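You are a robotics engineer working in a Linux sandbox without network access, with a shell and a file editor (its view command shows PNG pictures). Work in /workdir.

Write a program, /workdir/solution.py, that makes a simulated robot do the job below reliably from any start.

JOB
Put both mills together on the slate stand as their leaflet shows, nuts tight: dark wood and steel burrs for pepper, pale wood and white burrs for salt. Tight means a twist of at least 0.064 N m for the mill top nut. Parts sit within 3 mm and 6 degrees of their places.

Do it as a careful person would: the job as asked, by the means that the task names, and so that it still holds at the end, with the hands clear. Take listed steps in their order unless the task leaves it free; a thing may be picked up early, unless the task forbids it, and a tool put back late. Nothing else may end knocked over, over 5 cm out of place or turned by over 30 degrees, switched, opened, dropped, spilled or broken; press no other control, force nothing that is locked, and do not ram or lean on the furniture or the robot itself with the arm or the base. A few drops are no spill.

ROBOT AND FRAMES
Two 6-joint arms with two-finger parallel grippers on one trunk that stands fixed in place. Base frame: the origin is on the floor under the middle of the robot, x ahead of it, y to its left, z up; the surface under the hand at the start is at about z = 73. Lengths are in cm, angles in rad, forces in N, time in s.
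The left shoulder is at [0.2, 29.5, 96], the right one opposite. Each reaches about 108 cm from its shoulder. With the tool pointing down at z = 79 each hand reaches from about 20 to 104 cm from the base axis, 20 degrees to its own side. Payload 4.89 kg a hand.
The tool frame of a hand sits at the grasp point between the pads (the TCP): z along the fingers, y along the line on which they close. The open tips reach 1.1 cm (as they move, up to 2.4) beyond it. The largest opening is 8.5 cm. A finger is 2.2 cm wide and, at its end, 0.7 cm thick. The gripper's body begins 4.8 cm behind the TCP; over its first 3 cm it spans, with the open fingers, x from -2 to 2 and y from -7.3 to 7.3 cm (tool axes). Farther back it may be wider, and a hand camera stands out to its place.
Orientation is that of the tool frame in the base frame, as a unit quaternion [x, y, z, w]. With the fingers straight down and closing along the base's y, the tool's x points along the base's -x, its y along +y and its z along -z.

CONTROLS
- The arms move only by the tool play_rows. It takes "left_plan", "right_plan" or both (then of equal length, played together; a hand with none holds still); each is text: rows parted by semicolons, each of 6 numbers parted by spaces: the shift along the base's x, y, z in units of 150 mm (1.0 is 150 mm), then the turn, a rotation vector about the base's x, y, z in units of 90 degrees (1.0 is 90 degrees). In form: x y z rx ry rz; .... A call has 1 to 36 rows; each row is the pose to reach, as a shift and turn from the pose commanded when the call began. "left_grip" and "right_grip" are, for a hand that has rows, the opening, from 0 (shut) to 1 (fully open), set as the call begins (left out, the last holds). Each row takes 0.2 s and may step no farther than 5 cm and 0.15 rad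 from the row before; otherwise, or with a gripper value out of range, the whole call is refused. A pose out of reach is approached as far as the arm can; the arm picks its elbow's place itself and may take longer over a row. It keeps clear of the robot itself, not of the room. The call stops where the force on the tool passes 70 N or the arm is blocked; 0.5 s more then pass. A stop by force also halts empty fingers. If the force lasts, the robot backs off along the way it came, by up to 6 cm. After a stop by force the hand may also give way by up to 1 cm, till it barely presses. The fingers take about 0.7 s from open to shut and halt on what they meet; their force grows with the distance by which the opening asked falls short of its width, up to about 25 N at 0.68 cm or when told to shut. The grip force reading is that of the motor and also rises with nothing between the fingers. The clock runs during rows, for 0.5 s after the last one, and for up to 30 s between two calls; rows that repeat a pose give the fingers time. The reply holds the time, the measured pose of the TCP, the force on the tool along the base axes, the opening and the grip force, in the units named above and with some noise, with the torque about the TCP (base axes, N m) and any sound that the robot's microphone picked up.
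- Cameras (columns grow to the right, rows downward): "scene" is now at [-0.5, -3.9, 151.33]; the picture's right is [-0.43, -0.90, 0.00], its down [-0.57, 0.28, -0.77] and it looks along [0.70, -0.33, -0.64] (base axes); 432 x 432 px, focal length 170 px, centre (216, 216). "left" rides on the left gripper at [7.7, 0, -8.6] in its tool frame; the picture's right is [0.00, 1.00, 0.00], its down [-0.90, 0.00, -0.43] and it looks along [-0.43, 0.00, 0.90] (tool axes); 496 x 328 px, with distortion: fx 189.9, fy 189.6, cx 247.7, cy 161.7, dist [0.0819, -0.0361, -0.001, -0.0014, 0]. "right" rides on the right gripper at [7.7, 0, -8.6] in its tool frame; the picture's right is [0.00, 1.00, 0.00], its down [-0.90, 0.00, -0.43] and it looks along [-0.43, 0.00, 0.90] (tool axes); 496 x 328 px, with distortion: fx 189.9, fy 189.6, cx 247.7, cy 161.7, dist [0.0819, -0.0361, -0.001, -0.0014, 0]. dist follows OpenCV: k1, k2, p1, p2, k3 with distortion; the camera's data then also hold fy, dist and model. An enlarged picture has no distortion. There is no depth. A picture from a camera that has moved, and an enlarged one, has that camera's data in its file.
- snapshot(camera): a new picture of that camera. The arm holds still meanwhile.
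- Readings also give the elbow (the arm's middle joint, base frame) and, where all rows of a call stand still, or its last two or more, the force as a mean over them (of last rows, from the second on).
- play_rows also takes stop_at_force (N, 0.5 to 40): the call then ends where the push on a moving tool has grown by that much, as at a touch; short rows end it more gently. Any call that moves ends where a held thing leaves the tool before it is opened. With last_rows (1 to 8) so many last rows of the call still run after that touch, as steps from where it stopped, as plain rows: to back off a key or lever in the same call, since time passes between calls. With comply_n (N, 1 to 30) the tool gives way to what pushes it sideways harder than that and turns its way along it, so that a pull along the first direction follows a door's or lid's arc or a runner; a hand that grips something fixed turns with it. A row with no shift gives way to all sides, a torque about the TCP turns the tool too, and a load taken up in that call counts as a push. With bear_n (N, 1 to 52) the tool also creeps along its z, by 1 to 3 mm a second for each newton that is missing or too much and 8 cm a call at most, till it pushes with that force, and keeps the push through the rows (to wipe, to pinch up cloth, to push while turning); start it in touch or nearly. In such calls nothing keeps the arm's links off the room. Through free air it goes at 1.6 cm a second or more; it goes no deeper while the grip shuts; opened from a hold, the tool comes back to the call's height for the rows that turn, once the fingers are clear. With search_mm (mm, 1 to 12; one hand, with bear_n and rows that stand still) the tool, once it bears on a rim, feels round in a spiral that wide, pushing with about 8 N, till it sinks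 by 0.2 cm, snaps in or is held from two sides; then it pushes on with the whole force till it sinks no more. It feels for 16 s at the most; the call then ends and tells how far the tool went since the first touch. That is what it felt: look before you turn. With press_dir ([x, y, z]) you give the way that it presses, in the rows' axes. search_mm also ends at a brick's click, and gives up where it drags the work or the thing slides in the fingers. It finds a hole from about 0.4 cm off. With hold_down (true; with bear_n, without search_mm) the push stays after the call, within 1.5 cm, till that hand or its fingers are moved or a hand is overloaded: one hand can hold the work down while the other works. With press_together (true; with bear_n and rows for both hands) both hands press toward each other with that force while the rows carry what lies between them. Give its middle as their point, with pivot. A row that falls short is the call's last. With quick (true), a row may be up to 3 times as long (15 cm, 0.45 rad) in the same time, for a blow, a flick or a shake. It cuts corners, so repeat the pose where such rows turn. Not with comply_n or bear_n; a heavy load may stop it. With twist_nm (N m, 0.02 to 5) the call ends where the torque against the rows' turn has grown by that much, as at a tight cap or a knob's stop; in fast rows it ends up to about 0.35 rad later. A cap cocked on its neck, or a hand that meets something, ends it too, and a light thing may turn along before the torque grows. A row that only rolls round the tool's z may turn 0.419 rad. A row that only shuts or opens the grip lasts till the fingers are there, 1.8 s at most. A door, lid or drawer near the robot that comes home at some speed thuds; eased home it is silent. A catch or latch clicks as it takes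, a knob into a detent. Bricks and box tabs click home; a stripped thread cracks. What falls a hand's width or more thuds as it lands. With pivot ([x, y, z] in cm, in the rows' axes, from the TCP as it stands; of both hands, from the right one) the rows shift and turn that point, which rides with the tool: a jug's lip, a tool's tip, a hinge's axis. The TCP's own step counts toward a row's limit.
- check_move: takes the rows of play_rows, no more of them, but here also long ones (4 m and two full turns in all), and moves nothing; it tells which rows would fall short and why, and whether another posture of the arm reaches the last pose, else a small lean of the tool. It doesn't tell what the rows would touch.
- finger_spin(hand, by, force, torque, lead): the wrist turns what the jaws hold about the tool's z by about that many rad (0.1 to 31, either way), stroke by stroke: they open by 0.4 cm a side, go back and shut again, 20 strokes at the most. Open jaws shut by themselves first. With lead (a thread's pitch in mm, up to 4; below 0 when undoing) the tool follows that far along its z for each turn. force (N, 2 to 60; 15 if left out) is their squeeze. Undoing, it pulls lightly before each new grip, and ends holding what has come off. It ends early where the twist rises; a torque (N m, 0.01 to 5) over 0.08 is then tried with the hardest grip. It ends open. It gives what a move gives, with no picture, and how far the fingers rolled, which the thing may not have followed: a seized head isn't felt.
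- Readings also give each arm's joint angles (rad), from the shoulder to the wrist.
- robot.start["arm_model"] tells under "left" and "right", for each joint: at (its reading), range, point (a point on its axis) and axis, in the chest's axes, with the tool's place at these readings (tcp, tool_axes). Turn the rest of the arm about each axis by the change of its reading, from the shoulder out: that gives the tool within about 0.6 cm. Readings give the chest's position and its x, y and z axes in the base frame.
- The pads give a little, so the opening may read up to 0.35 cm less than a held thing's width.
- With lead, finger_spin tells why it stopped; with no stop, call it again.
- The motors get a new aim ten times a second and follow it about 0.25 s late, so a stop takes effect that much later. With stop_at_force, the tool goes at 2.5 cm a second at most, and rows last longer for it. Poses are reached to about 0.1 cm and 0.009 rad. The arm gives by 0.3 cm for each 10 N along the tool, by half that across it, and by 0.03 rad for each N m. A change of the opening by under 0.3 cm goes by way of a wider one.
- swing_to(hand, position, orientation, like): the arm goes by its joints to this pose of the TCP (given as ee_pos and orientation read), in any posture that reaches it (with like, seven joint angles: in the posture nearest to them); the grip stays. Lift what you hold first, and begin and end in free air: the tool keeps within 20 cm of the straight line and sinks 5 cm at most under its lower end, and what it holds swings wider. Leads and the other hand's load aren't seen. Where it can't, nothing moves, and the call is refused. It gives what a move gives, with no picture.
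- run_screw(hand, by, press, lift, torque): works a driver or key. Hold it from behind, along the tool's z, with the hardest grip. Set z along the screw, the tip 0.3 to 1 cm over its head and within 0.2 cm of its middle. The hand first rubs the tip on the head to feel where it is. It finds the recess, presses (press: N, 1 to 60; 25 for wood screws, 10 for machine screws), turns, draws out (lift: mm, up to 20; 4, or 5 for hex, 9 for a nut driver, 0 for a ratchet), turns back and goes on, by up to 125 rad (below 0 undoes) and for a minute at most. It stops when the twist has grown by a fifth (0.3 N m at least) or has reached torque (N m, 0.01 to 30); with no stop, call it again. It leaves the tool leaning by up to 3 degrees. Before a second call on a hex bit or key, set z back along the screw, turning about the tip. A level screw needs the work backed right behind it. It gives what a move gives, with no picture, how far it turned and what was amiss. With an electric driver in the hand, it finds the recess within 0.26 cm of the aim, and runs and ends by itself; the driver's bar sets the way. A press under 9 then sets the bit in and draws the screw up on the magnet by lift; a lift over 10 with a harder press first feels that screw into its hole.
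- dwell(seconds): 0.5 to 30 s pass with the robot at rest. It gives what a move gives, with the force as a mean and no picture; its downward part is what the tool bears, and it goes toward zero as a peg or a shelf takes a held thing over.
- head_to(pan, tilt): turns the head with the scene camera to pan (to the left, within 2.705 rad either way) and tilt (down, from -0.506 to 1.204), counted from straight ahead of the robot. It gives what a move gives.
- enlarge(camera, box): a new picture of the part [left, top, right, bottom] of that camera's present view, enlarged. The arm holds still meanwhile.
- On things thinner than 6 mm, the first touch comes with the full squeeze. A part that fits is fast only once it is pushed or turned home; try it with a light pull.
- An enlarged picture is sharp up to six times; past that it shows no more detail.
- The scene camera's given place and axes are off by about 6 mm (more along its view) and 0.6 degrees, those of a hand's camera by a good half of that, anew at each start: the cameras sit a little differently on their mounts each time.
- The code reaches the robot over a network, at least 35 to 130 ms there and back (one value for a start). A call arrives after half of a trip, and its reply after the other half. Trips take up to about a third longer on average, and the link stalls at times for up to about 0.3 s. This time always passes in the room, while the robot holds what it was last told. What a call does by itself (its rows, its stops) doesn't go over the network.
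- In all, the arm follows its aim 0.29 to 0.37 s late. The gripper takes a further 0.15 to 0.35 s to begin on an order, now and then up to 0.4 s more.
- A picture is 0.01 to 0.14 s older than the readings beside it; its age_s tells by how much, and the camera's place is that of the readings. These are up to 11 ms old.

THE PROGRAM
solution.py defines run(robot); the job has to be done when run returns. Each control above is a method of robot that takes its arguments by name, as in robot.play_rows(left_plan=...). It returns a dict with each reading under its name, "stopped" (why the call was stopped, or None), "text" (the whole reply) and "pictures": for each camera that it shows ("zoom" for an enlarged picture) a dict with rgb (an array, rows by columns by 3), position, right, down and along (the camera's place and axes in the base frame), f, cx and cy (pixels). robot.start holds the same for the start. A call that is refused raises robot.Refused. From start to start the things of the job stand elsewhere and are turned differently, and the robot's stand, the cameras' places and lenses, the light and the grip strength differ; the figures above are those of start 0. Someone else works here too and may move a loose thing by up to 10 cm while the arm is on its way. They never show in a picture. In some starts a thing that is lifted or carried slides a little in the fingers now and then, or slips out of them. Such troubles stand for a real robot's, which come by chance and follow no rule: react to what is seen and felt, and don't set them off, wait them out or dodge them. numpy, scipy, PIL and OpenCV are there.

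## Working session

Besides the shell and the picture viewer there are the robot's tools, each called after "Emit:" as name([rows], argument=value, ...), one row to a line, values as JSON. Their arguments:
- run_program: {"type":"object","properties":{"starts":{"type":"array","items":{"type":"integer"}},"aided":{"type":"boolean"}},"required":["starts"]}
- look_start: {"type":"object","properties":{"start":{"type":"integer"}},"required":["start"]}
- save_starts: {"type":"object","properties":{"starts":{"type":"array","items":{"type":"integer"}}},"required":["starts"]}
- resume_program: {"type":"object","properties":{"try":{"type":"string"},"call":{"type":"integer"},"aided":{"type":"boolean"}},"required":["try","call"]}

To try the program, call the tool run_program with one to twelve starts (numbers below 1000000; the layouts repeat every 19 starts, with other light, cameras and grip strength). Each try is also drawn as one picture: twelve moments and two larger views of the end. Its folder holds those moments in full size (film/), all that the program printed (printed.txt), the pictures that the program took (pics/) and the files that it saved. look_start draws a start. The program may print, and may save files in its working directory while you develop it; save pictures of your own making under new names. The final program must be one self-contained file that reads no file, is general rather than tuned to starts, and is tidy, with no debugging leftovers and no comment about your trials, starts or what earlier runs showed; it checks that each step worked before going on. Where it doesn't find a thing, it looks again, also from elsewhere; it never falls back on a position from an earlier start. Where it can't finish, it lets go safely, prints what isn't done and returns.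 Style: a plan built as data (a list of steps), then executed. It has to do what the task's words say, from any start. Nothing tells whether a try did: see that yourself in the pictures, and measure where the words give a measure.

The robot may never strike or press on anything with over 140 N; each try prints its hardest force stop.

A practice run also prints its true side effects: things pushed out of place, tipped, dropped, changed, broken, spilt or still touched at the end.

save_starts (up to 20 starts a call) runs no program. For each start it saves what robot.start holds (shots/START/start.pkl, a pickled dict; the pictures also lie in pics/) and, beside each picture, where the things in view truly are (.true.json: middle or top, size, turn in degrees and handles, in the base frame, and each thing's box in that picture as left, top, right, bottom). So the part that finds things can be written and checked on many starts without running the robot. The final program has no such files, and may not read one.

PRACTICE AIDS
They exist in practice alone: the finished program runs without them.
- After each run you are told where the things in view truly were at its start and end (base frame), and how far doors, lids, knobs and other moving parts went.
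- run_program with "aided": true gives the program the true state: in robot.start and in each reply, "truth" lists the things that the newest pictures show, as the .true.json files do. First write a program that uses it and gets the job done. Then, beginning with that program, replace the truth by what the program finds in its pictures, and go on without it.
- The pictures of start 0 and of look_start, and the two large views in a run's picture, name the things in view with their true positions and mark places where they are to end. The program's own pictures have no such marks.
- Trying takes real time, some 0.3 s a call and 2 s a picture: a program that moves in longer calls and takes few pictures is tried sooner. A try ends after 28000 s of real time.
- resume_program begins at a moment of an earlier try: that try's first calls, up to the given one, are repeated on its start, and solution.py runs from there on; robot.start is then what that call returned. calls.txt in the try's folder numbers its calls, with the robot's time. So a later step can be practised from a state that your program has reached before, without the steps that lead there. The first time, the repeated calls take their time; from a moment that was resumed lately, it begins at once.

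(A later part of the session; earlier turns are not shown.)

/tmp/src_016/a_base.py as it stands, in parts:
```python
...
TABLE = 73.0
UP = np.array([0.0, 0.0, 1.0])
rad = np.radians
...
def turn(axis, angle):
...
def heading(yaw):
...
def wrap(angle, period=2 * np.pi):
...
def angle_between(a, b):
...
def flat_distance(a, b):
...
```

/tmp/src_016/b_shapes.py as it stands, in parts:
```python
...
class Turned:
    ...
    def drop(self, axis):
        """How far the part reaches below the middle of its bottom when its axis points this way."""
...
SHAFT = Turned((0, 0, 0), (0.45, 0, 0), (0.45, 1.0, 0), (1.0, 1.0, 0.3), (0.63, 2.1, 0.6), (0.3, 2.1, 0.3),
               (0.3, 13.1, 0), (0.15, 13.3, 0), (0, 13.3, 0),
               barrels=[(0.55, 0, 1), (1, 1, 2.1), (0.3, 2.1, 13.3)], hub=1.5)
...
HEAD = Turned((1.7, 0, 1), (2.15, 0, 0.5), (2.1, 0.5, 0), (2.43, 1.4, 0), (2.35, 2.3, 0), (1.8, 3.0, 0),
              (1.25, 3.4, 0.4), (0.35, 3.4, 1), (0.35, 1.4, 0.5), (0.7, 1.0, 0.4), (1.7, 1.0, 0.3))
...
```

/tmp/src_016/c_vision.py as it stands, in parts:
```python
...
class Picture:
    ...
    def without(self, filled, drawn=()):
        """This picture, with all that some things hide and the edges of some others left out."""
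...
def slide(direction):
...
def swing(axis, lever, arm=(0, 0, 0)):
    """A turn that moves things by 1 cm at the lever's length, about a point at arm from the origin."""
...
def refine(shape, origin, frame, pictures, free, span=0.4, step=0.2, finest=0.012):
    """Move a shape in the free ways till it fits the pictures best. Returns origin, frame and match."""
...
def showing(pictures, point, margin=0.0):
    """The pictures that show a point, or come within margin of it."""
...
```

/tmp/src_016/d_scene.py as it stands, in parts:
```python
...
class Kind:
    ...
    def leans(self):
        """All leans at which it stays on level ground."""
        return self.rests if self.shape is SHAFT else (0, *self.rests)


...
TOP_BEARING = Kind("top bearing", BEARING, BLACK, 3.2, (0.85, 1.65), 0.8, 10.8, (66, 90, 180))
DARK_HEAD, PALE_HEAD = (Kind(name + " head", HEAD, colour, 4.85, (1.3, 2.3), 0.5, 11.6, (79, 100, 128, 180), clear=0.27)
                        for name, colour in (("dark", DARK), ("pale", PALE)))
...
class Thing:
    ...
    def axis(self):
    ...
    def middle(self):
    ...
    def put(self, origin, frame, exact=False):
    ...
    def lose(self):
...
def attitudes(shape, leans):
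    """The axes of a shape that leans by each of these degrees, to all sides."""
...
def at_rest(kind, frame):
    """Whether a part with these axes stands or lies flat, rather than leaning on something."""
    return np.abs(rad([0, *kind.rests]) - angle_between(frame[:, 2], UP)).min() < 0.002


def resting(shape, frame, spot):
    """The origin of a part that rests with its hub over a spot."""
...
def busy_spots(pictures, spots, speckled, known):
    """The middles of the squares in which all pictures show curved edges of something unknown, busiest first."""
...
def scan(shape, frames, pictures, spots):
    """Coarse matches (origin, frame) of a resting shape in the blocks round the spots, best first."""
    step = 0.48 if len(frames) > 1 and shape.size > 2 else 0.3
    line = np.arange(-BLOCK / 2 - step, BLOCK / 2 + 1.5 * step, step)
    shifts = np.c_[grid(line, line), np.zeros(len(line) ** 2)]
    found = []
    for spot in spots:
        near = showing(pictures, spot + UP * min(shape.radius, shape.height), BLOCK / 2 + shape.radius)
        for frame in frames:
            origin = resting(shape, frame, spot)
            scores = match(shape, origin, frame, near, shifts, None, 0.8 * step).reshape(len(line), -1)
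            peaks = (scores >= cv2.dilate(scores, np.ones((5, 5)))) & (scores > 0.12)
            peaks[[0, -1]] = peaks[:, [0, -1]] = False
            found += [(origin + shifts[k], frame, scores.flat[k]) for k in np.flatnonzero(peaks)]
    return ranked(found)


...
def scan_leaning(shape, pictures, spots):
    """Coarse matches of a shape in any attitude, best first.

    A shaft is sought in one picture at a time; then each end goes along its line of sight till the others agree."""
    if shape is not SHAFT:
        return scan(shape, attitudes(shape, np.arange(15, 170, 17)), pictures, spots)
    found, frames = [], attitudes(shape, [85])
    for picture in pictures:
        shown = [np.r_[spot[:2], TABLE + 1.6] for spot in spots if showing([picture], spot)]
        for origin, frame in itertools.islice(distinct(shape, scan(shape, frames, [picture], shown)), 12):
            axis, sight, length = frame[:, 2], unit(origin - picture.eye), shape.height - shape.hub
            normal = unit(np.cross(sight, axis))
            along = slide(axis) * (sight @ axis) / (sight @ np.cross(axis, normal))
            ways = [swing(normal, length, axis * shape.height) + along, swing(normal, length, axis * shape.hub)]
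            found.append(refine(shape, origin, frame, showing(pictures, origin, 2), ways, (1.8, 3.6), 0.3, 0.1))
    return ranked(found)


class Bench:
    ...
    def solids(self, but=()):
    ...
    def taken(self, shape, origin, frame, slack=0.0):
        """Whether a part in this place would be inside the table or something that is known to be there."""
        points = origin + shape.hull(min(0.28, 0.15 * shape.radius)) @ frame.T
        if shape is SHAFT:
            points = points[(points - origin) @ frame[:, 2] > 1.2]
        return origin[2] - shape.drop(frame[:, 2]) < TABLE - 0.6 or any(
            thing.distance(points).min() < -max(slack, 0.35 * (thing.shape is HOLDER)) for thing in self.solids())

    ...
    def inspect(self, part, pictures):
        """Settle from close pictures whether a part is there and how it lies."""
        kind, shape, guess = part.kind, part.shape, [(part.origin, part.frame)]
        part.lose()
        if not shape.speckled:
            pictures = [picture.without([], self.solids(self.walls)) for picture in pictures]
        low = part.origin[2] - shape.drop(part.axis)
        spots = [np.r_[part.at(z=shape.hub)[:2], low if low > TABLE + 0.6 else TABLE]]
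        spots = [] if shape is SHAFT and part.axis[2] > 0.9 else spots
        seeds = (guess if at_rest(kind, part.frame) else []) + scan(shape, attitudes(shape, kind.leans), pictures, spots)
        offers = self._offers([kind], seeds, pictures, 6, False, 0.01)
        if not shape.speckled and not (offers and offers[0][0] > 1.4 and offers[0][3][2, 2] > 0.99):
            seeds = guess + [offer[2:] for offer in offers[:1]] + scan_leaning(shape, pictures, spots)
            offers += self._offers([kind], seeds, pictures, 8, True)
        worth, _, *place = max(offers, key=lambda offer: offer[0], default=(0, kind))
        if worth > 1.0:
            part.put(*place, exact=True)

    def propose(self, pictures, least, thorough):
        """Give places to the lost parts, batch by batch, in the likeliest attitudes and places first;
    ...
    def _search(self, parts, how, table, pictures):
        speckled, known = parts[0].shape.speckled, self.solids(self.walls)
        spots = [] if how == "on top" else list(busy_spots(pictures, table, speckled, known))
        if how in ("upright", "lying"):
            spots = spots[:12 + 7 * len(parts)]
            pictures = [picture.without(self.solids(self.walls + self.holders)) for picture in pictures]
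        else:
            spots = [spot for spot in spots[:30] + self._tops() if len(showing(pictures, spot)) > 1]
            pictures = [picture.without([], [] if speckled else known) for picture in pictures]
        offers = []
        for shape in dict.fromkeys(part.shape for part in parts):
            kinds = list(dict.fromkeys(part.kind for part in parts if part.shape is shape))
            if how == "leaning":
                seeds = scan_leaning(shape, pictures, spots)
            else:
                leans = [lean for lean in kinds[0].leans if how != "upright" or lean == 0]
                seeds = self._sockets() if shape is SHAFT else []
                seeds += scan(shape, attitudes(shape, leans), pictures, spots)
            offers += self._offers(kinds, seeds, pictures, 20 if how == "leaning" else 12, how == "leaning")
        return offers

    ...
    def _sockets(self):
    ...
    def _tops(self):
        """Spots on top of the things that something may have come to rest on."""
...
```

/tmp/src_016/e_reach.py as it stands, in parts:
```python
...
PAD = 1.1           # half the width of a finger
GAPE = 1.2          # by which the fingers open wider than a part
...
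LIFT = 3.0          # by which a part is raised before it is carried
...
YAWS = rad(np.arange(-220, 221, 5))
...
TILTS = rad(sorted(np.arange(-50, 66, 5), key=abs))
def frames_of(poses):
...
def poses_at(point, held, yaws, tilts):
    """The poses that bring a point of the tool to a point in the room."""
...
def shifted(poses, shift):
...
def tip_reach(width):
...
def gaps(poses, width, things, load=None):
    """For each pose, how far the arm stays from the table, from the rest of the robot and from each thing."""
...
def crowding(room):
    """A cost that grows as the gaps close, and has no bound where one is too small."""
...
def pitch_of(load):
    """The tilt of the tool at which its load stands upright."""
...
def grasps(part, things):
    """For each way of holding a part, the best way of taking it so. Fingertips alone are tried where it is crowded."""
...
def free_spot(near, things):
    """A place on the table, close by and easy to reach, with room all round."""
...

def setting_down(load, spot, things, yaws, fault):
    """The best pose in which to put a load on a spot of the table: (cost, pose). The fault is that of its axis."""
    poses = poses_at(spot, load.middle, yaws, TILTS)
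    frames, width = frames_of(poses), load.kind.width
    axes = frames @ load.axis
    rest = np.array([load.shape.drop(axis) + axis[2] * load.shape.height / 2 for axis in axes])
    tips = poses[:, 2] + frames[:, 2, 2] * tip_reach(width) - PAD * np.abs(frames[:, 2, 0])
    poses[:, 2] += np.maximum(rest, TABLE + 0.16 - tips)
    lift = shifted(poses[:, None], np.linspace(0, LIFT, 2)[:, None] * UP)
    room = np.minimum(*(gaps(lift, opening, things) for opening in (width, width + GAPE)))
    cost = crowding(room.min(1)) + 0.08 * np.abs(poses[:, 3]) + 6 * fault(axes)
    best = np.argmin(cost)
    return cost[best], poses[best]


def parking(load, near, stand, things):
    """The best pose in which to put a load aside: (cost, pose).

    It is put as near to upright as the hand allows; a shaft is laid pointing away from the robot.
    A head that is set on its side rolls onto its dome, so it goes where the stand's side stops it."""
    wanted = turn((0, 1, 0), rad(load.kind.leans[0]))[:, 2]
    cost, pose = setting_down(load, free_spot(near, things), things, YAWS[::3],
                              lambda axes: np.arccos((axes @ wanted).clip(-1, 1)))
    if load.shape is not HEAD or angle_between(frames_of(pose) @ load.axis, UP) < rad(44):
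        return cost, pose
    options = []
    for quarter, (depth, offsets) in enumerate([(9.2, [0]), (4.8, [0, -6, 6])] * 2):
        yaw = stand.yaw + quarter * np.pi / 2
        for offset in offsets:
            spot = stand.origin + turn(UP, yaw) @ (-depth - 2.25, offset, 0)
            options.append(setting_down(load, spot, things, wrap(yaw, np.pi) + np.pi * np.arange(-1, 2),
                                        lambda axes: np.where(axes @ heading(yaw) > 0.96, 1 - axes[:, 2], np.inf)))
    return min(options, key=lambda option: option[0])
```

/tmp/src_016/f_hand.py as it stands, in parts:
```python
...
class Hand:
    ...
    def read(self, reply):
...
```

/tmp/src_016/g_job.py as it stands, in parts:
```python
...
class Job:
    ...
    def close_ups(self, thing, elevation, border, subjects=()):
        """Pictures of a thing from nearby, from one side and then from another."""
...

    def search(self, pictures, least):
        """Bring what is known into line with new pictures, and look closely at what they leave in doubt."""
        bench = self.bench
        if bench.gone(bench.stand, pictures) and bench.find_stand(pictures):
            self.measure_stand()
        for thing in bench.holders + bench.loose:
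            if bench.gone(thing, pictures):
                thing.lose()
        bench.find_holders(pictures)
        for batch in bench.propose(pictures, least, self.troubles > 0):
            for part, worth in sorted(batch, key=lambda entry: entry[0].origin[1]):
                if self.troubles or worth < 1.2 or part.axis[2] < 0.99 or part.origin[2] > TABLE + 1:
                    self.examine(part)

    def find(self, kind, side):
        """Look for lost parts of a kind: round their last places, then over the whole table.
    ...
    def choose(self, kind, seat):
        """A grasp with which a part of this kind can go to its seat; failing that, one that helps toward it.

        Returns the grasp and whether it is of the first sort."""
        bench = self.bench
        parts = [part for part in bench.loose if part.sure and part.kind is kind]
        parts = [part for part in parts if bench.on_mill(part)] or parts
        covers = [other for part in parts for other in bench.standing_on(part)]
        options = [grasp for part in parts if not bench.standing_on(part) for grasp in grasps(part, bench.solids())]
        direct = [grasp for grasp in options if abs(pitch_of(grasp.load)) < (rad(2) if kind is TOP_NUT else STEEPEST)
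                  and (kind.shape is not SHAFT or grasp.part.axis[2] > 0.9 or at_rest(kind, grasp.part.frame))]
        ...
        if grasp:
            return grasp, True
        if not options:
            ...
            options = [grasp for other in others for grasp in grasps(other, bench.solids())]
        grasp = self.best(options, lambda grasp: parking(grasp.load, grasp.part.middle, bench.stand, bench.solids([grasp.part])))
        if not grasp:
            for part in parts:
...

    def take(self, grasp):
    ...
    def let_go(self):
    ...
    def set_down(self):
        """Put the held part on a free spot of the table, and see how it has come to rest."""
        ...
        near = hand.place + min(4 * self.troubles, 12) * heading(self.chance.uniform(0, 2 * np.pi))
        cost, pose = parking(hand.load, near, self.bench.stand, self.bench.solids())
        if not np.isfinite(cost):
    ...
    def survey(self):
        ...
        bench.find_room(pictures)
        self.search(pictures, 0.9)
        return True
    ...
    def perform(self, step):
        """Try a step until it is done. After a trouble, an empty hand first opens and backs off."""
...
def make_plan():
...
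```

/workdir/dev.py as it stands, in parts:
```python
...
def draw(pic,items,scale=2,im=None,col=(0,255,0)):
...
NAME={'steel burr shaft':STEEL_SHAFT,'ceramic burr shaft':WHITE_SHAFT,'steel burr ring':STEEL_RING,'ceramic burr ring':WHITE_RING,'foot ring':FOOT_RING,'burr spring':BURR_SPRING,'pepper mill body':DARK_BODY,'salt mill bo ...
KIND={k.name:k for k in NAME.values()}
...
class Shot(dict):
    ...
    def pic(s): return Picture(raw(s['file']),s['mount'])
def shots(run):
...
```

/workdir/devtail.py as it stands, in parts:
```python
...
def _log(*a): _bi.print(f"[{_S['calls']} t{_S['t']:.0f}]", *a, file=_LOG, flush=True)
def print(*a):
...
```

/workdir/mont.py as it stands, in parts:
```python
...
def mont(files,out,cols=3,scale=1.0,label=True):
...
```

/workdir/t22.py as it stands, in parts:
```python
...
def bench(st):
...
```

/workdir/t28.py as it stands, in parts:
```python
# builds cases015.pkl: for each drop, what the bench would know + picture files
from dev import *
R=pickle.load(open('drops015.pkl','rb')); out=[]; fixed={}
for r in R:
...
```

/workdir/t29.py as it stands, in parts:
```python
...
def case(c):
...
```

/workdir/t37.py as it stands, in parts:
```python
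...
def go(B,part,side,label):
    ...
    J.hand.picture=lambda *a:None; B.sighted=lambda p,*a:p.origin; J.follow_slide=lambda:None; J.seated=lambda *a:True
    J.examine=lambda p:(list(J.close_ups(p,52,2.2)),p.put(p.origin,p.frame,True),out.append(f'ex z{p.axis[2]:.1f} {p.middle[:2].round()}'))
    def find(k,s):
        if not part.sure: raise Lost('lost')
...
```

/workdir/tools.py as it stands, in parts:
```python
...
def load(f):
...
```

```bash
cd /workdir && python - <<'E'
import re
def sub(f,a,b,n=1):
    s=open(f).read(); assert s.count(a)>=1,(f,a); open(f,'w').write(s.replace(a,b) if n==0 else s.replace(a,b,n))
d='src/d_scene.py'
sub(d,'''        return self.rests if self.shape is SHAFT else (0, *self.rests)''','''        return (0, *self.rests)''')
sub(d,'''    return np.abs(rad([0, *kind.rests]) - angle_between''','''    return np.abs(rad(kind.leans) - angle_between''')
sub(d,'''        if shape is SHAFT:
            points = points[(points - origin) @ frame[:, 2] > 1.2]''','''        if shape is SHAFT and origin[2] > TABLE + 0.3:  # its square end may be in a socket
            points = points[(points - origin) @ frame[:, 2] > 1.2]''')
sub(d,'''                leans = [lean for lean in kinds[0].leans if how != "upright" or lean == 0]
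                seeds = self._sockets() if shape is SHAFT else []
                seeds += scan(shape, attitudes(shape, leans), pictures, spots)
''','''                leans = kinds[0].leans if how != "upright" else [] if shape is SHAFT else [0]
                seeds = self._sockets() if shape is SHAFT else []
                seeds += scan(shape, attitudes(shape, leans), pictures, spots)
''')
sub(d,'''    found, frames = [], attitudes(shape, [85])
    for picture in pictures:
''','''    found = []
    for picture, frames in itertools.product(pictures, (attitudes(shape, [lean]) for lean in (85, 45))):
''')
sub(d,'''        spots = [] if shape is SHAFT and part.axis[2] > 0.9 else spots
''','''        spots = [] if shape is SHAFT and part.axis[2] > 0.999 else spots
''')
e='src/e_reach.py'
sub(e,'''    wanted = turn((0, 1, 0), rad(load.kind.leans[0]))[:, 2]
''','''    wanted = turn((0, 1, 0), rad(load.kind.rests[0]))[:, 2] if load.shape is SHAFT else UP
''')
E
sed -e 's/drops015/drops016/; s/cases015/cases016/' t28.py > t28b.py; OMP_NUM_THREADS=1 timeout 560 python t28b.py | tail -3
```

```text
016_start75 133 steel burr shaft 15 2 []
016_start75 275 white burr shaft 15 2 []
016_start75 471 dark head 15 2 []
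```

```bash
cd /workdir && cat > t40.py <<'E'
# propose(thorough) on the shaft drops of 016
from t29 import *
C=pickle.load(open('cases016.pkl','rb')); n=0
for i,c in enumerate(C):
    k=KIND[c['kind']]
    if k.shape is not SHAFT: continue
    n+=1
    if not (f'h{n%2}' in sys.argv or str(i) in sys.argv): continue
    B,part,ps=case(c); t=time.time(); out=[]
    for batch in B.propose(ps,0.8,True):
        d=np.linalg.norm(part.middle-c['truth']['centre']); lean=np.degrees(np.arccos(part.axis[2].clip(-1,1)))
        out.append(f"{'OK ' if d<0.8 and abs(lean-c['truth']['tilt'])<10 else ''}m{batch[0][1]:.2f} d{d:.1f} lean{lean:.0f} low{part.origin[2]-k.shape.drop(part.axis)-TABLE:.1f}"); part.lose()
        if len(out)==3: break
    print(i,c['run'][9:],c['kind'][:5],c['truth']['tilt'],f"{time.time()-t:.0f}s",' | '.join(out),flush=True)
E
(OMP_NUM_THREADS=1 timeout 560 python -u t40.py h0 > /tmp/o0 2>&1 &  OMP_NUM_THREADS=1 timeout 560 python -u t40.py h1 > /tmp/o1 2>&1; wait); cat /tmp/o0 /tmp/o1
```

```text
4 58 steel 56 57s m1.45 d32.2 lean93 low0.0 | m1.32 d31.2 lean93 low0.0 | m1.13 d28.2 lean93 low0.0
7 59 white 68 44s OK m2.36 d0.1 lean68 low-0.1 | m1.32 d21.0 lean93 low0.0 | m0.99 d10.1 lean89 low0.5
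12 61 steel 37 42s m1.69 d37.2 lean93 low0.0 | OK m1.40 d0.2 lean37 low-0.0 | m0.87 d34.6 lean93 low0.0
17 63 steel 104 40s m1.56 d36.9 lean93 low0.0 | m1.29 d34.8 lean93 low0.0 | OK m1.09 d0.1 lean105 low1.5
23 67 white 89 59s OK m2.22 d0.2 lean88 low1.7 | m1.04 d13.6 lean90 low0.5 | m0.85 d10.0 lean93 low0.0
27 69 white 83 49s OK m1.84 d0.1 lean83 low0.8 | m1.03 d30.1 lean93 low0.0 | m0.86 d34.9 lean93 low0.0
34 73 steel 101 56s OK m2.07 d0.1 lean100 low1.1 | m1.62 d33.4 lean93 low0.0 | m1.28 d30.5 lean107 low0.1
36 73 white 93 62s OK m2.04 d0.1 lean93 low0.1 | m1.04 d32.3 lean93 low0.0 | m1.02 d4.5 lean94 low1.0
39 75 white 90 54s OK m2.06 d0.1 lean90 low3.4 | m1.33 d16.8 lean93 low1.6 | m1.19 d4.7 lean45 low3.7
0 57 white 76 52s OK m2.08 d0.1 lean76 low0.1 | m1.01 d3.3 lean38 low-0.4 | m0.92 d22.6 lean93 low0.0
6 59 steel 63 48s OK m1.10 d0.2 lean69 low0.6 | m1.05 d26.5 lean0 low0.0 | m1.01 d31.2 lean93 low0.0
11 60 steel 0 47s OK m2.34 d0.1 lean0 low0.0 | m0.97 d1.8 lean37 low0.3
13 61 white 84 51s OK m2.16 d0.2 lean85 low0.2 | m1.26 d16.8 lean88 low0.7 | m1.05 d5.4 lean89 low0.6
18 63 white 89 52s OK m2.11 d0.0 lean88 low1.6 | m0.97 d28.4 lean93 low0.0
26 69 steel 93 59s OK m1.25 d0.2 lean93 low0.0
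32 70 steel 0 53s OK m2.61 d0.1 lean0 low2.4 | m1.61 d33.7 lean93 low0.0 | m1.32 d29.6 lean93 low0.0
35 73 steel 93 36s m1.60 d32.6 lean93 low0.0 | OK m1.52 d0.3 lean93 low0.0 | m0.99 d28.9 lean93 low0.0
38 75 steel 80 55s OK m1.55 d0.1 lean80 low1.2 | m1.34 d35.9 lean93 low0.0 | m1.13 d2.2 lean93 low2.4
```

```bash
cd /workdir && python - <<'E'
def sub(f,a,b,n=1):
    s=open(f).read(); assert s.count(a)>=1,(f,a); open(f,'w').write(s.replace(a,b) if n==0 else s.replace(a,b,n))
d='src/d_scene.py'
sub(d,'''        spots = [] if how == "on top" else list(busy_spots(pictures, table, speckled, known))
        if how in ("upright", "lying"):
            spots = spots[:12 + 7 * len(parts)]
            pictures = [picture.without(self.solids(self.walls + self.holders)) for picture in pictures]
        else:
            spots = [spot for spot in spots[:30] + self._tops() if len(showing(pictures, spot)) > 1]
            pictures = [picture.without([], [] if speckled else known) for picture in pictures]
''','''        spots = [] if how == "on top" else list(busy_spots(pictures, table, speckled, known))
        if how in ("upright", "lying"):
            spots = spots[:12 + 7 * len(parts)]
            pictures = [picture.without(self.solids(self.walls + self.holders)) for picture in pictures]
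        else:
            spots = spots[:30] + self._tops()
            pictures = [picture.without([], [] if speckled else known) for picture in pictures]
        spots = [spot for spot in spots if how == "upright" or len(showing(pictures, spot)) > 1]
''')
e='src/e_reach.py'
sub(e,'''    for quarter, (depth, offsets) in enumerate([(9.2, [0]), (4.8, [0, -6, 6])] * 2):
        yaw = stand.yaw + quarter * np.pi / 2
        for offset in offsets:
            spot = stand.origin + turn(UP, yaw) @ (-depth - 2.25, offset, 0)
            options.append(setting_down(load, spot, things, wrap(yaw, np.pi) + np.pi * np.arange(-1, 2),
                                        lambda axes: np.where(axes @ heading(yaw) > 0.96, 1 - axes[:, 2], np.inf)))
    return min(options, key=lambda option: option[0])
''','''    for quarter, (depth, offsets) in enumerate([(9.2, [0, -3, 3]), (4.8, [0, -7.5, 7.5])] * 2):
        yaw = stand.yaw + quarter * np.pi / 2
        yaws = wrap(yaw, np.pi) + np.pi * np.arange(-1, 2)
        for offset in offsets:
            spot = stand.origin + turn(UP, yaw) @ (-depth - 2.25, offset, 0)
            cost, pose = setting_down(load, spot, things, yaws,
                                      lambda axes: np.where(axes @ heading(yaw) > 0.96, 1 - axes[:, 2], np.inf))
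            again = poses_at(spot + 0.5 * heading(yaw) + 2.4 * UP, 1.8 * UP, yaws, rad([-20, 20]))
            again = again[frames_of(again)[..., 2] @ heading(yaw) < 0]  # the grasps that can then set it upright
            options.append((cost + min(crowding(gaps(again, load.kind.width + GAPE, things)).min(), 6), pose))
    return min(options, key=lambda option: option[0])
''')
sub('t37.py','''    J.examine=lambda p:(list(J.close_ups(p,52,2.2)),p.put(p.origin,p.frame,True),out.append(f'ex z{p.axis[2]:.1f} {p.middle[:2].round()}'))
''','''    def ex(p):
        list(J.close_ups(p,52,2.2))
        if p.shape is HEAD and abs(p.axis[2])<0.5:
            y=np.arctan2(p.axis[1],p.axis[0]); F=turn(UP,y)@turn((0,1,0),rad(96)); p.put(resting(HEAD,F,np.r_[p.middle[:2],TABLE]+0.45*heading(y)),F)
        p.put(p.origin,p.frame,True); out.append(f'ex z{p.axis[2]:.1f} {((p.middle-B.stand.origin)@B.stand.frame)[:2].round()}')
    J.examine=ex
''')
E
(OMP_NUM_THREADS=1 timeout 560 python -u t37.py head > /tmp/o0 2>&1 &  OMP_NUM_THREADS=1 timeout 560 python -u t40.py 4 12 17 35 38 26 > /tmp/o1 2>&1; wait); cat /tmp/o0 /tmp/o1
```

```text
ok   0 [77.  3.] dark head cpu42  c4.2 y125 t65 p-115 h1; ex z-0.1 [-0. -7.];  c6.1 y0 t5 p-91 h2; ex z-0.1 [-13. -19.];  c2.1 y0 t25 p-71 h2
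FAIL 1 [ 73. -44.] pale head cpu237  c3.4 y-100 t-40 p140 h0; ex z-0.1 [-11.   0.];  c3.6 y-86 t-25 p-121 h1; ex z-0.1 [-0. -7.];  c2.7 y0 t-10 p-106 h1; ex z-0.1 [ 7. -7.];  c2.1 y0 t-10 p-106 h1; ex z-0.1 [-8. -7.];  c2.9 y0 t-15 p-111 h1; ex z-0.1 [-0. 
ok   2 [ 55. -11.] dark head cpu55  c2.9 y0 t-45 p135 h1; ex z-0.1 [-11.  -3.];  c5.6 y79 t10 p106 h1; ex z-0.1 [-25. -10.];  c2.1 y-22 t-25 p71 h2
FAIL 3 [ 69. -55.] pale head cpu197  c2.9 y0 t-45 p135 h1; ex z-0.1 [-11.  -3.];  c2.8 y-86 t-15 p-111 h1; ex z-0.1 [-7. -7.];  c2.3 y0 t-15 p-111 h1; ex z-0.1 [-7. -7.];  c2.3 y0 t-15 p-111 h1; ex z-0.1 [-7. -7.];  c2.3 y0 t-15 p-111 h1; ex z-0.1 [-7. -7.
4 58 steel 56 54s m1.13 d28.2 lean93 low0.0 | m1.10 d5.1 lean99 low1.1 | m0.88 d6.3 lean93 low1.6
12 61 steel 37 47s OK m1.40 d0.2 lean37 low-0.0 | m0.80 d3.8 lean0 low0.0
17 63 steel 104 42s m1.20 d26.6 lean93 low0.0 | OK m1.09 d0.1 lean105 low1.5 | m0.97 d2.9 lean93 low2.4
26 69 steel 93 55s OK m1.25 d0.2 lean93 low0.0
35 73 steel 93 30s OK m1.52 d0.3 lean93 low0.0 | m0.96 d22.1 lean88 low2.9 | m0.87 d25.7 lean93 low0.0
38 75 steel 80 44s OK m1.55 d0.1 lean80 low1.2 | m1.13 d2.2 lean93 low2.4 | m0.85 d5.9 lean33 low1.5
```

```bash
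cd /workdir && cat > t41.py <<'E'
from dev import *
for run in ['016_start75','016_start61','015_start45','015_start49']:
    last=None
    for d in shots(run):
        for t in d.truth or []:
            if 'head' in t['name'] and 20<t['tilt']<175 and d.what=='examine':
                c=np.array(t['centre']); l=((c-d.stand[0])@d.stand[1]).round(2)
                s=(t['centre'],t['tilt'],t['yaw'],l[:2].tolist(),round(np.degrees(np.arctan2(d.stand[1][1,0],d.stand[1][0,0]))))
                if s!=last: print(run,d.call,*s)
                last=s
E
python t41.py
```

```text
016_start75 511 [63.4, -24.8, 75.4] 94 0.0 [-10.86, 0.24] -92
016_start75 531 [56.3, -34.9, 75.3] 92 89.0 [-0.48, -6.45] -92
016_start75 550 [55.9, -35.5, 75.4] 95 92.0 [0.13, -6.82] -92
016_start75 573 [56.0, -35.3, 75.4] 94 92.0 [-0.07, -6.73] -92
016_start75 594 [55.8, -35.3, 75.4] 94 92.0 [-0.06, -6.93] -92
016_start75 618 [56.2, -35.3, 75.3] 94 92.0 [-0.08, -6.53] -92
016_start75 636 [56.1, -35.5, 75.4] 94 93.0 [0.12, -6.62] -92
016_start75 657 [55.9, -35.3, 75.4] 94 92.0 [-0.07, -6.83] -92
016_start75 676 [56.0, -35.5, 75.4] 94 92.0 [0.13, -6.72] -92
016_start75 700 [56.1, -35.3, 75.4] 94 92.0 [-0.08, -6.63] -92
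016_start75 717 [55.9, -35.3, 75.4] 94 92.0 [-0.07, -6.83] -92
016_start61 762 [72.5, -12.9, 75.4] 94 -4.0 [-11.14, -0.71] -92
```

```bash
cd /workdir && python - <<'E'
def sub(f,a,b,n=1):
    s=open(f).read(); assert s.count(a)>=1,(f,a); open(f,'w').write(s.replace(a,b) if n==0 else s.replace(a,b,n))
e='src/e_reach.py'
s=open(e).read(); i=s.index('def setting_down')
s=s[:i]+'''def awkwardness(kind, axes):
    """How ill it suits a part to be put down with its axis in each of these ways.

    Upright is best. A shaft is laid pointing away from the robot. A head that is too far over to fall
    onto its foot is laid exactly on its side, since from any other lean it rolls onto its dome."""
    side, lean = rad(kind.rests[0]), np.arccos(axes[:, 2].clip(-1, 1))
    if kind.shape is SHAFT:
        return np.arccos((axes @ turn((0, 1, 0), side)[:, 2]).clip(-1, 1))
    return np.where((lean > rad(44)) & (kind.shape is HEAD), 1 + 8 * np.abs(lean - side), lean)


def parking(load, near, things):
    """The best pose in which to put a load on a free spot of the table: (cost, pose)."""
    poses = poses_at(free_spot(near, things), load.middle, YAWS[::3], TILTS)
    frames, width = frames_of(poses), load.kind.width
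    axes = frames @ load.axis
    rest = np.array([load.shape.drop(axis) + axis[2] * load.shape.height / 2 for axis in axes])
    tips = poses[:, 2] + frames[:, 2, 2] * tip_reach(width) - PAD * np.abs(frames[:, 2, 0])
    poses[:, 2] += np.maximum(rest, TABLE + 0.16 - tips)
    lift = shifted(poses[:, None], np.linspace(0, LIFT, 2)[:, None] * UP)
    room = np.minimum(*(gaps(lift, opening, things) for opening in (width, width + GAPE)))
    cost = crowding(room.min(1)) + 0.08 * np.abs(poses[:, 3]) + 6 * awkwardness(load.kind, axes)
    best = np.argmin(cost)
    return cost[best], poses[best]
'''
open(e,'w').write(s)
g='src/g_job.py'
sub(g,'parking(grasp.load, grasp.part.middle, bench.stand, bench.solids([grasp.part]))','parking(grasp.load, grasp.part.middle, bench.solids([grasp.part]))')
sub(g,'parking(hand.load, near, self.bench.stand, self.bench.solids())','parking(hand.load, near, self.bench.solids())')
sub('src/d_scene.py','(79, 100, 128, 180)','(94.5, 180)')
sub('t37.py','''        if p.shape is HEAD and abs(p.axis[2])<0.5:''','''        if 0:''')
E
cat > exp_head.py <<'E'

# ---- development only: lay heads on their side, see whether they stay
def _run(robot):
    job, plan = Job(robot), make_plan(); job.perform(plan[0]); job.perform(plan[1]); res = []
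    B, h = job.bench, job.hand
    def true(kind, near):
        T = [t for t in _S['pics'][-1]['truth'] if 'head' in t['name']]
        return min(T, key=lambda t: flat_distance(t['centre'], near))
    head = min((p for p in B.loose if p.shape is HEAD), key=lambda p: flat_distance(p.origin, (50, -10)))
    real = globals()['awkwardness']
    for n in range(6):
        try:
            if not head.sure: job.find(head.kind, 1)
            z = head.axis[2]
            aw = real if z < -0.5 else (lambda kind, axes: 8 * np.abs(np.arccos(axes[:, 2].clip(-1, 1)) - rad(78 if n < 4 else 94.5)))
            globals()['awkwardness'] = aw
            g = job.best(list(grasps(head, B.solids())), lambda g: parking(g.load, head.middle, B.solids([head])))
            job.take(g); _, pose = parking(h.load, h.place, B.solids()); lean = np.degrees(angle_between(frames_of(pose) @ h.load.axis, UP))
            job.set_down(); t = true(head.kind, head.middle)
            res.append(f"z{z:.1f} set{lean:.0f}->{t['tilt']} seen{np.degrees(angle_between(head.axis, UP)):.0f}{'' if head.sure else '?'}")
        except (Stuck, Lost) as e:
            res.append(str(e)[:30]); job.troubles = 1
            if h.load: job.set_down()
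            job.let_go()
        _log('RESULT', res[-1])
    job.perform(plan[-1]); _bi.print('; '.join(res))
E
./build.sh dev exp_head.py; OMP_NUM_THREADS=1 timeout 560 python -u t37.py head
```

```text
1845 solution.py
ok   0 [77.  3.] dark head cpu13  c2.3 y-75 t-25 p155 h1; ex z-0.1 [-24.  -9.];  c2.0 y-22 t-20 p74 h2
ok   1 [ 73. -44.] pale head cpu24  c2.3 y-90 t-25 p155 h1; ex z-0.1 [ 14. -21.];  c1.5 y-7 t-5 p90 h2; ex z1.0 [ 14. -21.];  c1.1 y0 t0 p0 h3
ok   2 [ 55. -11.] dark head cpu17  c2.2 y0 t-25 p155 h1; ex z-0.1 [-21. -21.];  c2.0 y7 t-20 p74 h2
ok   3 [ 69. -55.] pale head cpu13  c2.2 y0 t-25 p155 h1; ex z-0.1 [  2. -20.];  c2.5 y144 t20 p-74 h2
ok   4 [ 64. -21.] dark head cpu14  c2.2 y0 t-25 p155 h1; ex z-0.1 [-13. -21.];  c2.0 y7 t-20 p74 h2
ok   5 [ 45. -21.] pale head cpu16  c2.2 y-15 t-25 p155 h1; ex z-0.1 [-25. -11.];  c2.0 y7 t-20 p74 h2
ok   6 [ 58. -39.] pale head cpu15  c2.2 y0 t-25 p155 h1; ex z-0.1 [-15. -21.];  c2.0 y7 t-20 p74 h2
ok   7 [ 48. -38.] pale head cpu14  c2.3 y60 t-25 p155 h1; ex z-0.1 [-26.  -9.];  c2.0 y7 t-20 p74 h2
ok   9 [ 43. -22.] dark head cpu16  c2.3 y-55 t-25 p155 h1; ex z-0.1 [-8. 21.];  c2.0 y7 t-20 p74 h2
ok   11 [ 46. -50.] pale head cpu16  c2.3 y-70 t-25 p155 h1; ex z-0.1 [ 0. 21.];  c2.0 y7 t-20 p74 h2
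ok   13 [ 63. -51.] pale head cpu21  c2.2 y0 t-25 p155 h1; ex z-0.1 [  5. -21.];  c1.2 y-22 t0 p94 h2; ex z1.0 [  5. -21.];  c1.1 y0 t0 p0 h3
ok   16 [ 38. -64.] pale head cpu27  c2.3 y-105 t-25 p155 h1; ex z-0.1 [ -1. -20.];  c1.2 y36 t0 p94 h2; ex z1.0 [ -1. -20.];  c1.1 y0 t0 p0 h3
ok   18 [ 47. -18.] dark head cpu14  c2.2 y0 t-25 p155 h1; ex z-0.1 [-25. -12.];  c2.0 y7 t-20 p74 h2
```

Emit:
run_program(starts=[76,77,78], aided=true)

```text
start 76: the program ran to its end; ended at 584 s after 231 calls; force stops 0; side effects: none; picture: runs/017_start76/film.png
truly, at the start (base frame, cm): slate mill stand middle [66.5, -23.3, 74.6], turned -96.0 degrees; foot ring middle [60.2, -4.6, 73.8], turned -52.0 degrees; steel burr shaft middle [78.4, -11.5, 80.3], turned -85.0 degrees; steel burr ring middle [62.4, 4.5, 73.6], turned -76.0 degrees; burr spring middle [55.8, 13.3, 73.6], turned 3.0 degrees; pepper mill body middle [52.5, 3.9, 76.8], turned 72.0 degrees; top bearing middle [69.6, -7.7, 73.8], turned 70.0 degrees; pepper mill head middle [76.5, 7.3, 74.7], turned -17.0 degrees; foot ring middle [41.5, -46.5, 73.8], turned 132.0 degrees; ceramic burr shaft middle [78.1, -31.7, 80.3], turned -90.0 degrees; ceramic burr ring middle [56.3, -20.7, 73.6], turned -128.0 degrees; burr spring middle [51.7, -56.2, 74.1], turned -77.0 degrees; salt mill body middle [82.7, -47.7, 76.8], turned 177.0 degrees; top bearing middle [55.9, -49.4, 73.8], turned 117.0 degrees; salt mill head middle [60.9, -40.5, 74.7], turned -41.0 degrees; mill top nut middle [49.3, -23.1, 73.8], turned 92.0 degrees
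truly, at the end (base frame, cm): slate mill stand middle [66.5, -23.3, 74.6], turned -96.0 degrees; foot ring middle [60.2, -4.6, 73.8], turned -52.0 degrees; steel burr shaft middle [78.4, -11.5, 80.3], turned -85.0 degrees; steel burr ring middle [62.4, 4.5, 73.6], turned -76.0 degrees; burr spring middle [55.8, 13.3, 73.6], turned 3.0 degrees; pepper mill body middle [52.5, 3.9, 76.8], turned 72.0 degrees; top bearing middle [69.6, -7.7, 73.8], turned 70.0 degrees; pepper mill head middle [38.3, -11.4, 74.7], turned -58.0 degrees; foot ring middle [41.5, -46.5, 73.8], turned 132.0 degrees; ceramic burr shaft middle [78.1, -31.7, 80.3], turned -90.0 degrees; ceramic burr ring middle [56.3, -20.7, 73.6], turned -128.0 degrees; burr spring middle [51.7, -56.2, 74.1], turned -77.0 degrees; salt mill body middle [82.7, -47.7, 76.8], turned 177.0 degrees; top bearing middle [55.9, -49.4, 73.8], turned 117.0 degrees; salt mill head middle [60.9, -40.5, 74.7], turned -41.0 degrees; mill top nut middle [49.3, -23.1, 73.8], turned 92.0 degrees
z1.0 set80->180 seen94?; z1.0 set80->94 seen94; z-0.1 set79->180 seen94?; z1.0 set80->180 seen94?; z1.0 set95->180 seen94?; z1.0 set95->180 seen94?

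start 77: the program ran to its end; ended at 530 s after 224 calls; force stops 0; side effects: none; picture: runs/017_start77/film.png
truly, at the start (base frame, cm): slate mill stand middle [65.9, -22.9, 74.6], turned -93.0 degrees; foot ring middle [50.3, -17.6, 73.8], turned 127.0 degrees; steel burr shaft middle [75.4, -18.8, 80.3], turned -90.0 degrees; steel burr ring middle [61.8, -7.8, 73.6], turned 1.0 degrees; burr spring middle [47.3, -12.3, 74.1], turned 171.0 degrees; pepper mill body middle [60.1, 0.6, 76.8], turned 76.0 degrees; top bearing middle [68.0, -3.1, 73.8], turned 16.0 degrees; pepper mill head middle [49.5, 13.3, 74.7], turned -104.0 degrees; foot ring middle [47.4, -35.6, 73.8], turned 89.0 degrees; ceramic burr shaft middle [76.7, -28.7, 80.3], turned -90.0 degrees; ceramic burr ring middle [70.4, -36.9, 73.6], turned -173.0 degrees; burr spring middle [73.5, -30.2, 74.1], turned 150.0 degrees; salt mill body middle [41.8, -47.4, 76.8], turned 19.0 degrees; top bearing middle [55.6, -26.7, 73.8], turned -159.0 degrees; salt mill head middle [71.5, -47.3, 74.7], turned 21.0 degrees; mill top nut middle [46.2, -7.2, 73.8], turned 59.0 degrees
truly, at the end (base frame, cm): slate mill stand middle [65.9, -22.9, 74.6], turned -93.0 degrees; foot ring middle [50.3, -17.6, 73.8], turned 127.0 degrees; steel burr shaft middle [75.4, -18.8, 80.3], turned -90.0 degrees; steel burr ring middle [61.8, -7.8, 73.6], turned 1.0 degrees; burr spring middle [47.3, -12.3, 74.1], turned 171.0 degrees; pepper mill body middle [60.1, 0.6, 76.8], turned 76.0 degrees; top bearing middle [68.0, -3.1, 73.8], turned 16.0 degrees; pepper mill head middle [42.1, 8.0, 75.3], turned -69.0 degrees; foot ring middle [47.4, -35.6, 73.8], turned 89.0 degrees;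 ceramic burr shaft middle [76.7, -28.7, 80.3], turned -90.0 degrees; ceramic burr ring middle [70.4, -36.9, 73.6], turned -173.0 degrees; burr spring middle [73.5, -30.2, 74.1], turned 150.0 degrees; salt mill body middle [41.8, -47.4, 76.8], turned 19.0 degrees; top bearing middle [55.6, -26.7, 73.8], turned -159.0 degrees; salt mill head middle [71.5, -47.3, 74.7], turned 21.0 degrees; mill top nut middle [46.2, -7.2, 73.8], turned 59.0 degrees
z1.0 set80->180 seen94?; z1.0 set80->94 seen94; z-0.1 set79->180 seen94?; z1.0 set80->94 seen94; z-0.1 set95->94 seen94; z-0.1 set94->94 seen94

start 78: the program ran to its end; ended at 639 s after 262 calls; force stops 0; side effects: none; picture: runs/017_start78/film.png
truly, at the start (base frame, cm): slate mill stand middle [70.8, -25.5, 74.6], turned -96.0 degrees; foot ring middle [59.9, -21.9, 73.8], turned -176.0 degrees; steel burr shaft middle [81.7, -22.3, 80.3], turned -90.0 degrees; steel burr ring middle [66.7, -5.9, 73.6], turned 51.0 degrees; burr spring middle [77.5, 4.4, 74.1], turned 151.0 degrees; pepper mill body middle [50.7, 0.6, 76.8], turned 40.0 degrees; top bearing middle [78.7, -5.3, 73.8], turned 32.0 degrees; pepper mill head middle [46.4, -9.7, 74.7], turned 54.0 degrees; foot ring middle [47.3, -23.3, 73.8], turned -11.0 degrees; ceramic burr shaft middle [81.7, -33.7, 80.3], turned -90.0 degrees; ceramic burr ring middle [70.9, -49.6, 73.6], turned -67.0 degrees; burr spring middle [80.5, -53.5, 74.1], turned 158.0 degrees; salt mill body middle [49.4, -49.2, 76.8], turned 121.0 degrees; top bearing middle [57.6, -44.9, 73.8], turned 34.0 degrees; salt mill head middle [87.1, -59.2, 74.7], turned -163.0 degrees; mill top nut middle [48.9, -15.9, 73.8], turned -9.0 degrees
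truly, at the end (base frame, cm): slate mill stand middle [70.8, -25.5, 74.6], turned -96.0 degrees; foot ring middle [59.9, -21.9, 73.8], turned -176.0 degrees; steel burr shaft middle [81.7, -22.3, 80.3], turned -90.0 degrees; steel burr ring middle [66.7, -5.9, 73.6], turned 51.0 degrees; burr spring middle [77.5, 4.4, 74.1], turned 151.0 degrees; pepper mill body middle [50.7, 0.6, 76.8], turned 40.0 degrees; top bearing middle [78.7, -5.3, 73.8], turned 32.0 degrees; pepper mill head middle [66.1, 7.9, 75.4], turned 97.0 degrees; foot ring middle [47.3, -23.3, 73.8], turned -11.0 degrees; ceramic burr shaft middle [81.7, -33.7, 80.3], turned -90.0 degrees; ceramic burr ring middle [70.9, -49.6, 73.6], turned -67.0 degrees; burr spring middle [80.5, -53.5, 74.1], turned 158.0 degrees; salt mill body middle [49.4, -49.2, 76.8], turned 121.0 degrees; top bearing middle [57.6, -44.9, 73.8], turned 34.0 degrees; salt mill head middle [87.1, -59.2, 74.7], turned -163.0 degrees; mill top nut middle [48.9, -15.9, 73.8], turned -9.0 degrees
the fingers missed the dark he; z1.0 set80->180 seen94?; z-1.0 set95->94 seen94; z-0.1 set80->180 seen94?; z-1.0 set95->94 seen94; z-0.1 set95->94 seen94
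```

```bash
cd /workdir && grep -n -B14 -A3 "RESULT the fingers" runs/017_start78/log.txt | sed -E 's/ +/ /g' | cut -c1-260; sed -n 1,400p runs/017_start76/log.txt | grep -E "_accept|inspect|RESULT" | sed -E 's/ +/ /g' | cut -c1-220 | tail -22
```

```text
16-[64 t70] _accept (<spring None z0.00>, <spring None z0.00>) () -> () cpu0
17-[64 t70] _search (<spring None z0.00>, <spring None z0.00>) lying list36 -> list12 cpu11
18-[64 t70] _accept (<spring None z0.00>, <spring None z0.00>) list11 -> ((<spring [77.47 4.47 74.1 ] z1.00>, 1.59), (<spring [ 80.47 -53.54 74.1 ] z1.00>, 1.55)) cpu0
19-[64 t70] _accept (<spring [77.47 4.47 74.1 ] z1.00>, <spring [ 80.47 -53.54 74.1 ] z1.00>) () -> () cpu0
20-[64 t70] _accept () () -> () cpu0
21-[64 t70] _accept () () -> () cpu0
22-[64 t70] _accept () () -> () cpu0
23-[64 t70] survey -> True cpu57
24-[64 t70] take G[c1.8 <dark head [46.35 -9.66 74.7 ] z1.00> pose[46.17 -9.66 75.89][ 0. -20.] pitch-20]
25-[67 t110] play_rows {'right_grip': 0.711764705882353} [43.95, -9.63, 82.05] w 6.14 gf 0.1 f [-0.8, 0.1, -0.6] m [-0.01, -0.01, 0.02] {}
26-[68 t110] sighted <dark head [46.35 -9.66 74.7 ] z1.00> () 0.70 -> [46.39 -9.68 73. ] . cpu0
27-[73 t119] play_rows {'right_grip': 0.488235294117647} [46.13, -9.6, 75.87] w 4.11 gf 0.1 f [0.2, -0.1, 0.4] m [-0.04, 0.0, -0.01] {}
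28-[73 t119] let_go 
29-[74 t120] play_rows {'right_grip': 0.6247058823529412} [46.13, -9.6, 75.87] w 5.33 gf 0.1 f [-0.9, 0.1, 0.1] m [0.01, -0.04, -0.02] {}
30:[75 t122] RESULT the fingers missed the dark he
31-[75 t122] find dark head 1
32-[75 t122] photograph_table list6
33-[77 t127] play_rows {'right_grip': 1.0} [46.17, -9.63, 96.74] w 8.51 gf 0.0 f [-0.1, 0.3, -0.2] m [0.0, -0.01, -0.02] {}
[147 t340] _accept () () -> () cpu0
[147 t340] _accept () () -> () cpu0
[167 t400] inspect <dark head [42.04 -9.96 75.4 ] z-0.08> (, ) -> <dark head [42.04 -9.96 75.4 ] z-0.08> cpu4
[167 t400] RESULT z1.0 set80->180 seen94?
[178 t426] _accept (<dark head [42.04 -9.96 75.4 ] z-0.08>) ((1.29, dark head, [ 38.4 -10.19 73. ], )) -> ((<dark head [ 38.4 -10.19 74.7 ] z1.00>, 1.29)) cpu0
[178 t426] _accept (<dark head [ 38.4 -10.19 74.7 ] z1.00>) () -> () cpu0
[178 t426] _accept () () -> () cpu0
[178 t426] _accept () () -> () cpu0
[178 t426] _accept () () -> () cpu0
[178 t426] _accept () () -> () cpu0
[178 t426] _accept () () -> () cpu0
[198 t487] inspect <dark head [ 42.06 -10.11 75.4 ] z-0.08> (, ) -> <dark head [ 42.06 -10.11 75.4 ] z-0.08> cpu4
[198 t487] RESULT z1.0 set95->180 seen94?
[207 t509] _accept (<dark head [ 42.06 -10.11 75.4 ] z-0.08>) ((1.31, dark head, [ 38.47 -10.75 73. ], )) -> ((<dark head [ 38.47 -10.75 74.7 ] z1.00>, 1.31)) cpu0
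[207 t509] _accept (<dark head [ 38.47 -10.75 74.7 ] z1.00>) () -> () cpu0
[207 t509] _accept () () -> () cpu0
[207 t509] _accept () () -> () cpu0
[207 t509] _accept () () -> () cpu0
[207 t509] _accept () () -> () cpu0
[207 t509] _accept () () -> () cpu0
[229 t574] inspect <dark head [ 42. -10.04 75.4 ] z-0.08> (, ) -> <dark head [ 42. -10.04 75.4 ] z-0.08> cpu4
[229 t574] RESULT z1.0 set95->180 seen94?
```

```bash
cd /workdir && python - <<'E'
def sub(f,a,b,n=1):
    s=open(f).read(); assert s.count(a)>=1,(f,a); open(f,'w').write(s.replace(a,b) if n==0 else s.replace(a,b,n))
g='src/g_job.py'
sub(g,'def search(self, pictures, least):','def search(self, pictures, least, thorough=True):')
sub(g,'bench.propose(pictures, least, self.troubles > 0)','bench.propose(pictures, least, thorough)')
sub(g,'if self.troubles or worth < 1.2','if thorough or worth < 1.2')
sub(g,'self.search(pictures, 0.9)','self.search(pictures, 0.9, thorough=False)')
E
cat > t42.py <<'E'
from dev import *
ims=[]
for run in sorted(os.path.basename(p) for p in glob.glob('/workdir/runs/016_start*')):
    for d in shots(run):
        if d.what=='follow_slide' and 'shaft' in d.load[0]:
            k=KIND[d.load[0]]; H=Thing(SHAFT,d.place+d.frame@d.load[1],d.frame@d.load[2]); pitch=np.degrees(pitch_of(Thing(SHAFT,d.load[1],d.load[2])))
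            T=[t for t in d.truth if NAME.get(t['name']) is k][0]; p=d.pic()
            arm=d.place-H.origin; side=d.frame[:,1]; fw=np.cross(side,UP)
            ways=[slide(UP),swing(side,9,arm),swing(fw,9,arm)]
            o,f,s=refine(SHAFT,H.origin-0.2*UP,H.frame,[p],ways,(0.6,1.8,0.6),0.15,0.02)
            s0=refine(SHAFT,H.origin-0.3*UP,H.frame,[p],[slide(UP)],0.7,0.1,0.02)[2]
            F=Thing(SHAFT,o,f)
            if abs(pitch)>30 or np.degrees(angle_between(F.axis,UP))>1.5:
              print(run[4:],d.call,k.name[:5],f'p{pitch:.0f}','true',(np.array(T['centre'])-H.middle).round(2),T['tilt'],'fit',(F.middle-H.middle).round(2),round(np.degrees(angle_between(F.axis,UP)),1),round(s,2),round(s0,2))
              if T['tilt']>2 or len(ims)<3: ims.append(draw(p,[(SHAFT,o,f)],1))
mont(ims[:12],'/tmp/a.png',4,0.9)
E
OMP_NUM_THREADS=1 python t42.py
```

```text
start57 199 white p-73 true [ 0.06 -0.03 -0.1 ] 1 fit [-0.26  0.    0.16] 5.7 0.4 0.32
start58 402 steel p-68 true [0.04 0.02 0.04] 0 fit [ 0.06 -0.    0.04] 1.3 0.49 0.49
start59 175 steel p-68 true [ 0.07 -0.03  0.05] 0 fit [-0.03  0.03  0.11] 0.8 0.51 0.44
start59 279 white p-73 true [-0.01  0.02 -0.05] 0 fit [-0.13  0.02  0.11] 3.5 0.39 0.37
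start61 591 white p-73 true [-0.    0.01 -0.01] 0 fit [-0.11  0.    0.07] 2.5 0.43 0.42
start63 264 steel p-74 true [ 0.05 -0.04 -0.01] 0 fit [-0.11  0.01  0.13] 2.5 0.41 0.38
start63 402 white p-73 true [ 0.01 -0.04 -0.02] 0 fit [-0.02 -0.02  0.04] 0.9 0.45 0.41
start67 158 steel p0 true [-0.1   0.03 -2.19] 0 fit [-0.26 -0.03 -0.83] 4.9 0.24 0.18
start67 232 white p-68 true [ 0.57  0.08 -0.03] 11 fit [ 0.64  0.08 -0.1 ] 13.2 0.52 0.42
start67 299 white p-68 true [ 0.36  0.06 -0.19] 8 fit [ 0.35  0.05 -0.18] 7.3 0.5 0.48
start67 362 white p-68 true [ 0.31  0.1  -0.17] 5 fit [ 0.23  0.04 -0.14] 4.6 0.45 0.42
start67 460 white p-68 true [ 0.1  -0.06 -0.01] 3 fit [-0.11 -0.02  0.11] 2.1 0.49 0.48
start67 522 white p-68 true [ 0.06 -0.05 -0.49] 1 fit [-0.13 -0.03 -0.4 ] 3.1 0.5 0.48
start69 220 steel p68 true [-0.04 -0.18 -0.05] 3 fit [-0.04  0.52 -0.53] 10.1 0.38 0.32
start69 284 steel p68 true [ 0.03 -0.21 -0.08] 3 fit [-0.04  0.52 -0.6 ] 10.1 0.36 0.32
start69 407 white p-58 true [-0.    0.09 -0.03] 0 fit [-0.    0.01 -0.01] 0.6 0.42 0.4
start73 328 steel p-73 true [ 0.21 -0.02  0.05] 4 fit [ 0.08 -0.01  0.02] 1.8 0.46 0.44
start73 401 steel p-73 true [ 0.21 -0.02 -0.08] 3 fit [ 0.05 -0.   -0.  ] 1.4 0.46 0.45
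start73 455 steel p-73 true [ 0.14  0.08 -0.11] 2 fit [ 0.02  0.01 -0.07] 0.6 0.42 0.39
start73 522 white p-73 true [ 0.05 -0.01 -0.02] 0 fit [-0.03 -0.   -0.04] 0.9 0.39 0.37
start75 186 steel p-73 true [ 0.04 -0.1  -0.03] 0 fit [-0.07 -0.02  0.07] 1.6 0.48 0.41
start75 325 white p-73 true [ 0.04 -0.04 -0.09] 0 fit [-0.14  0.01  0.06] 3.5 0.46 0.43
```

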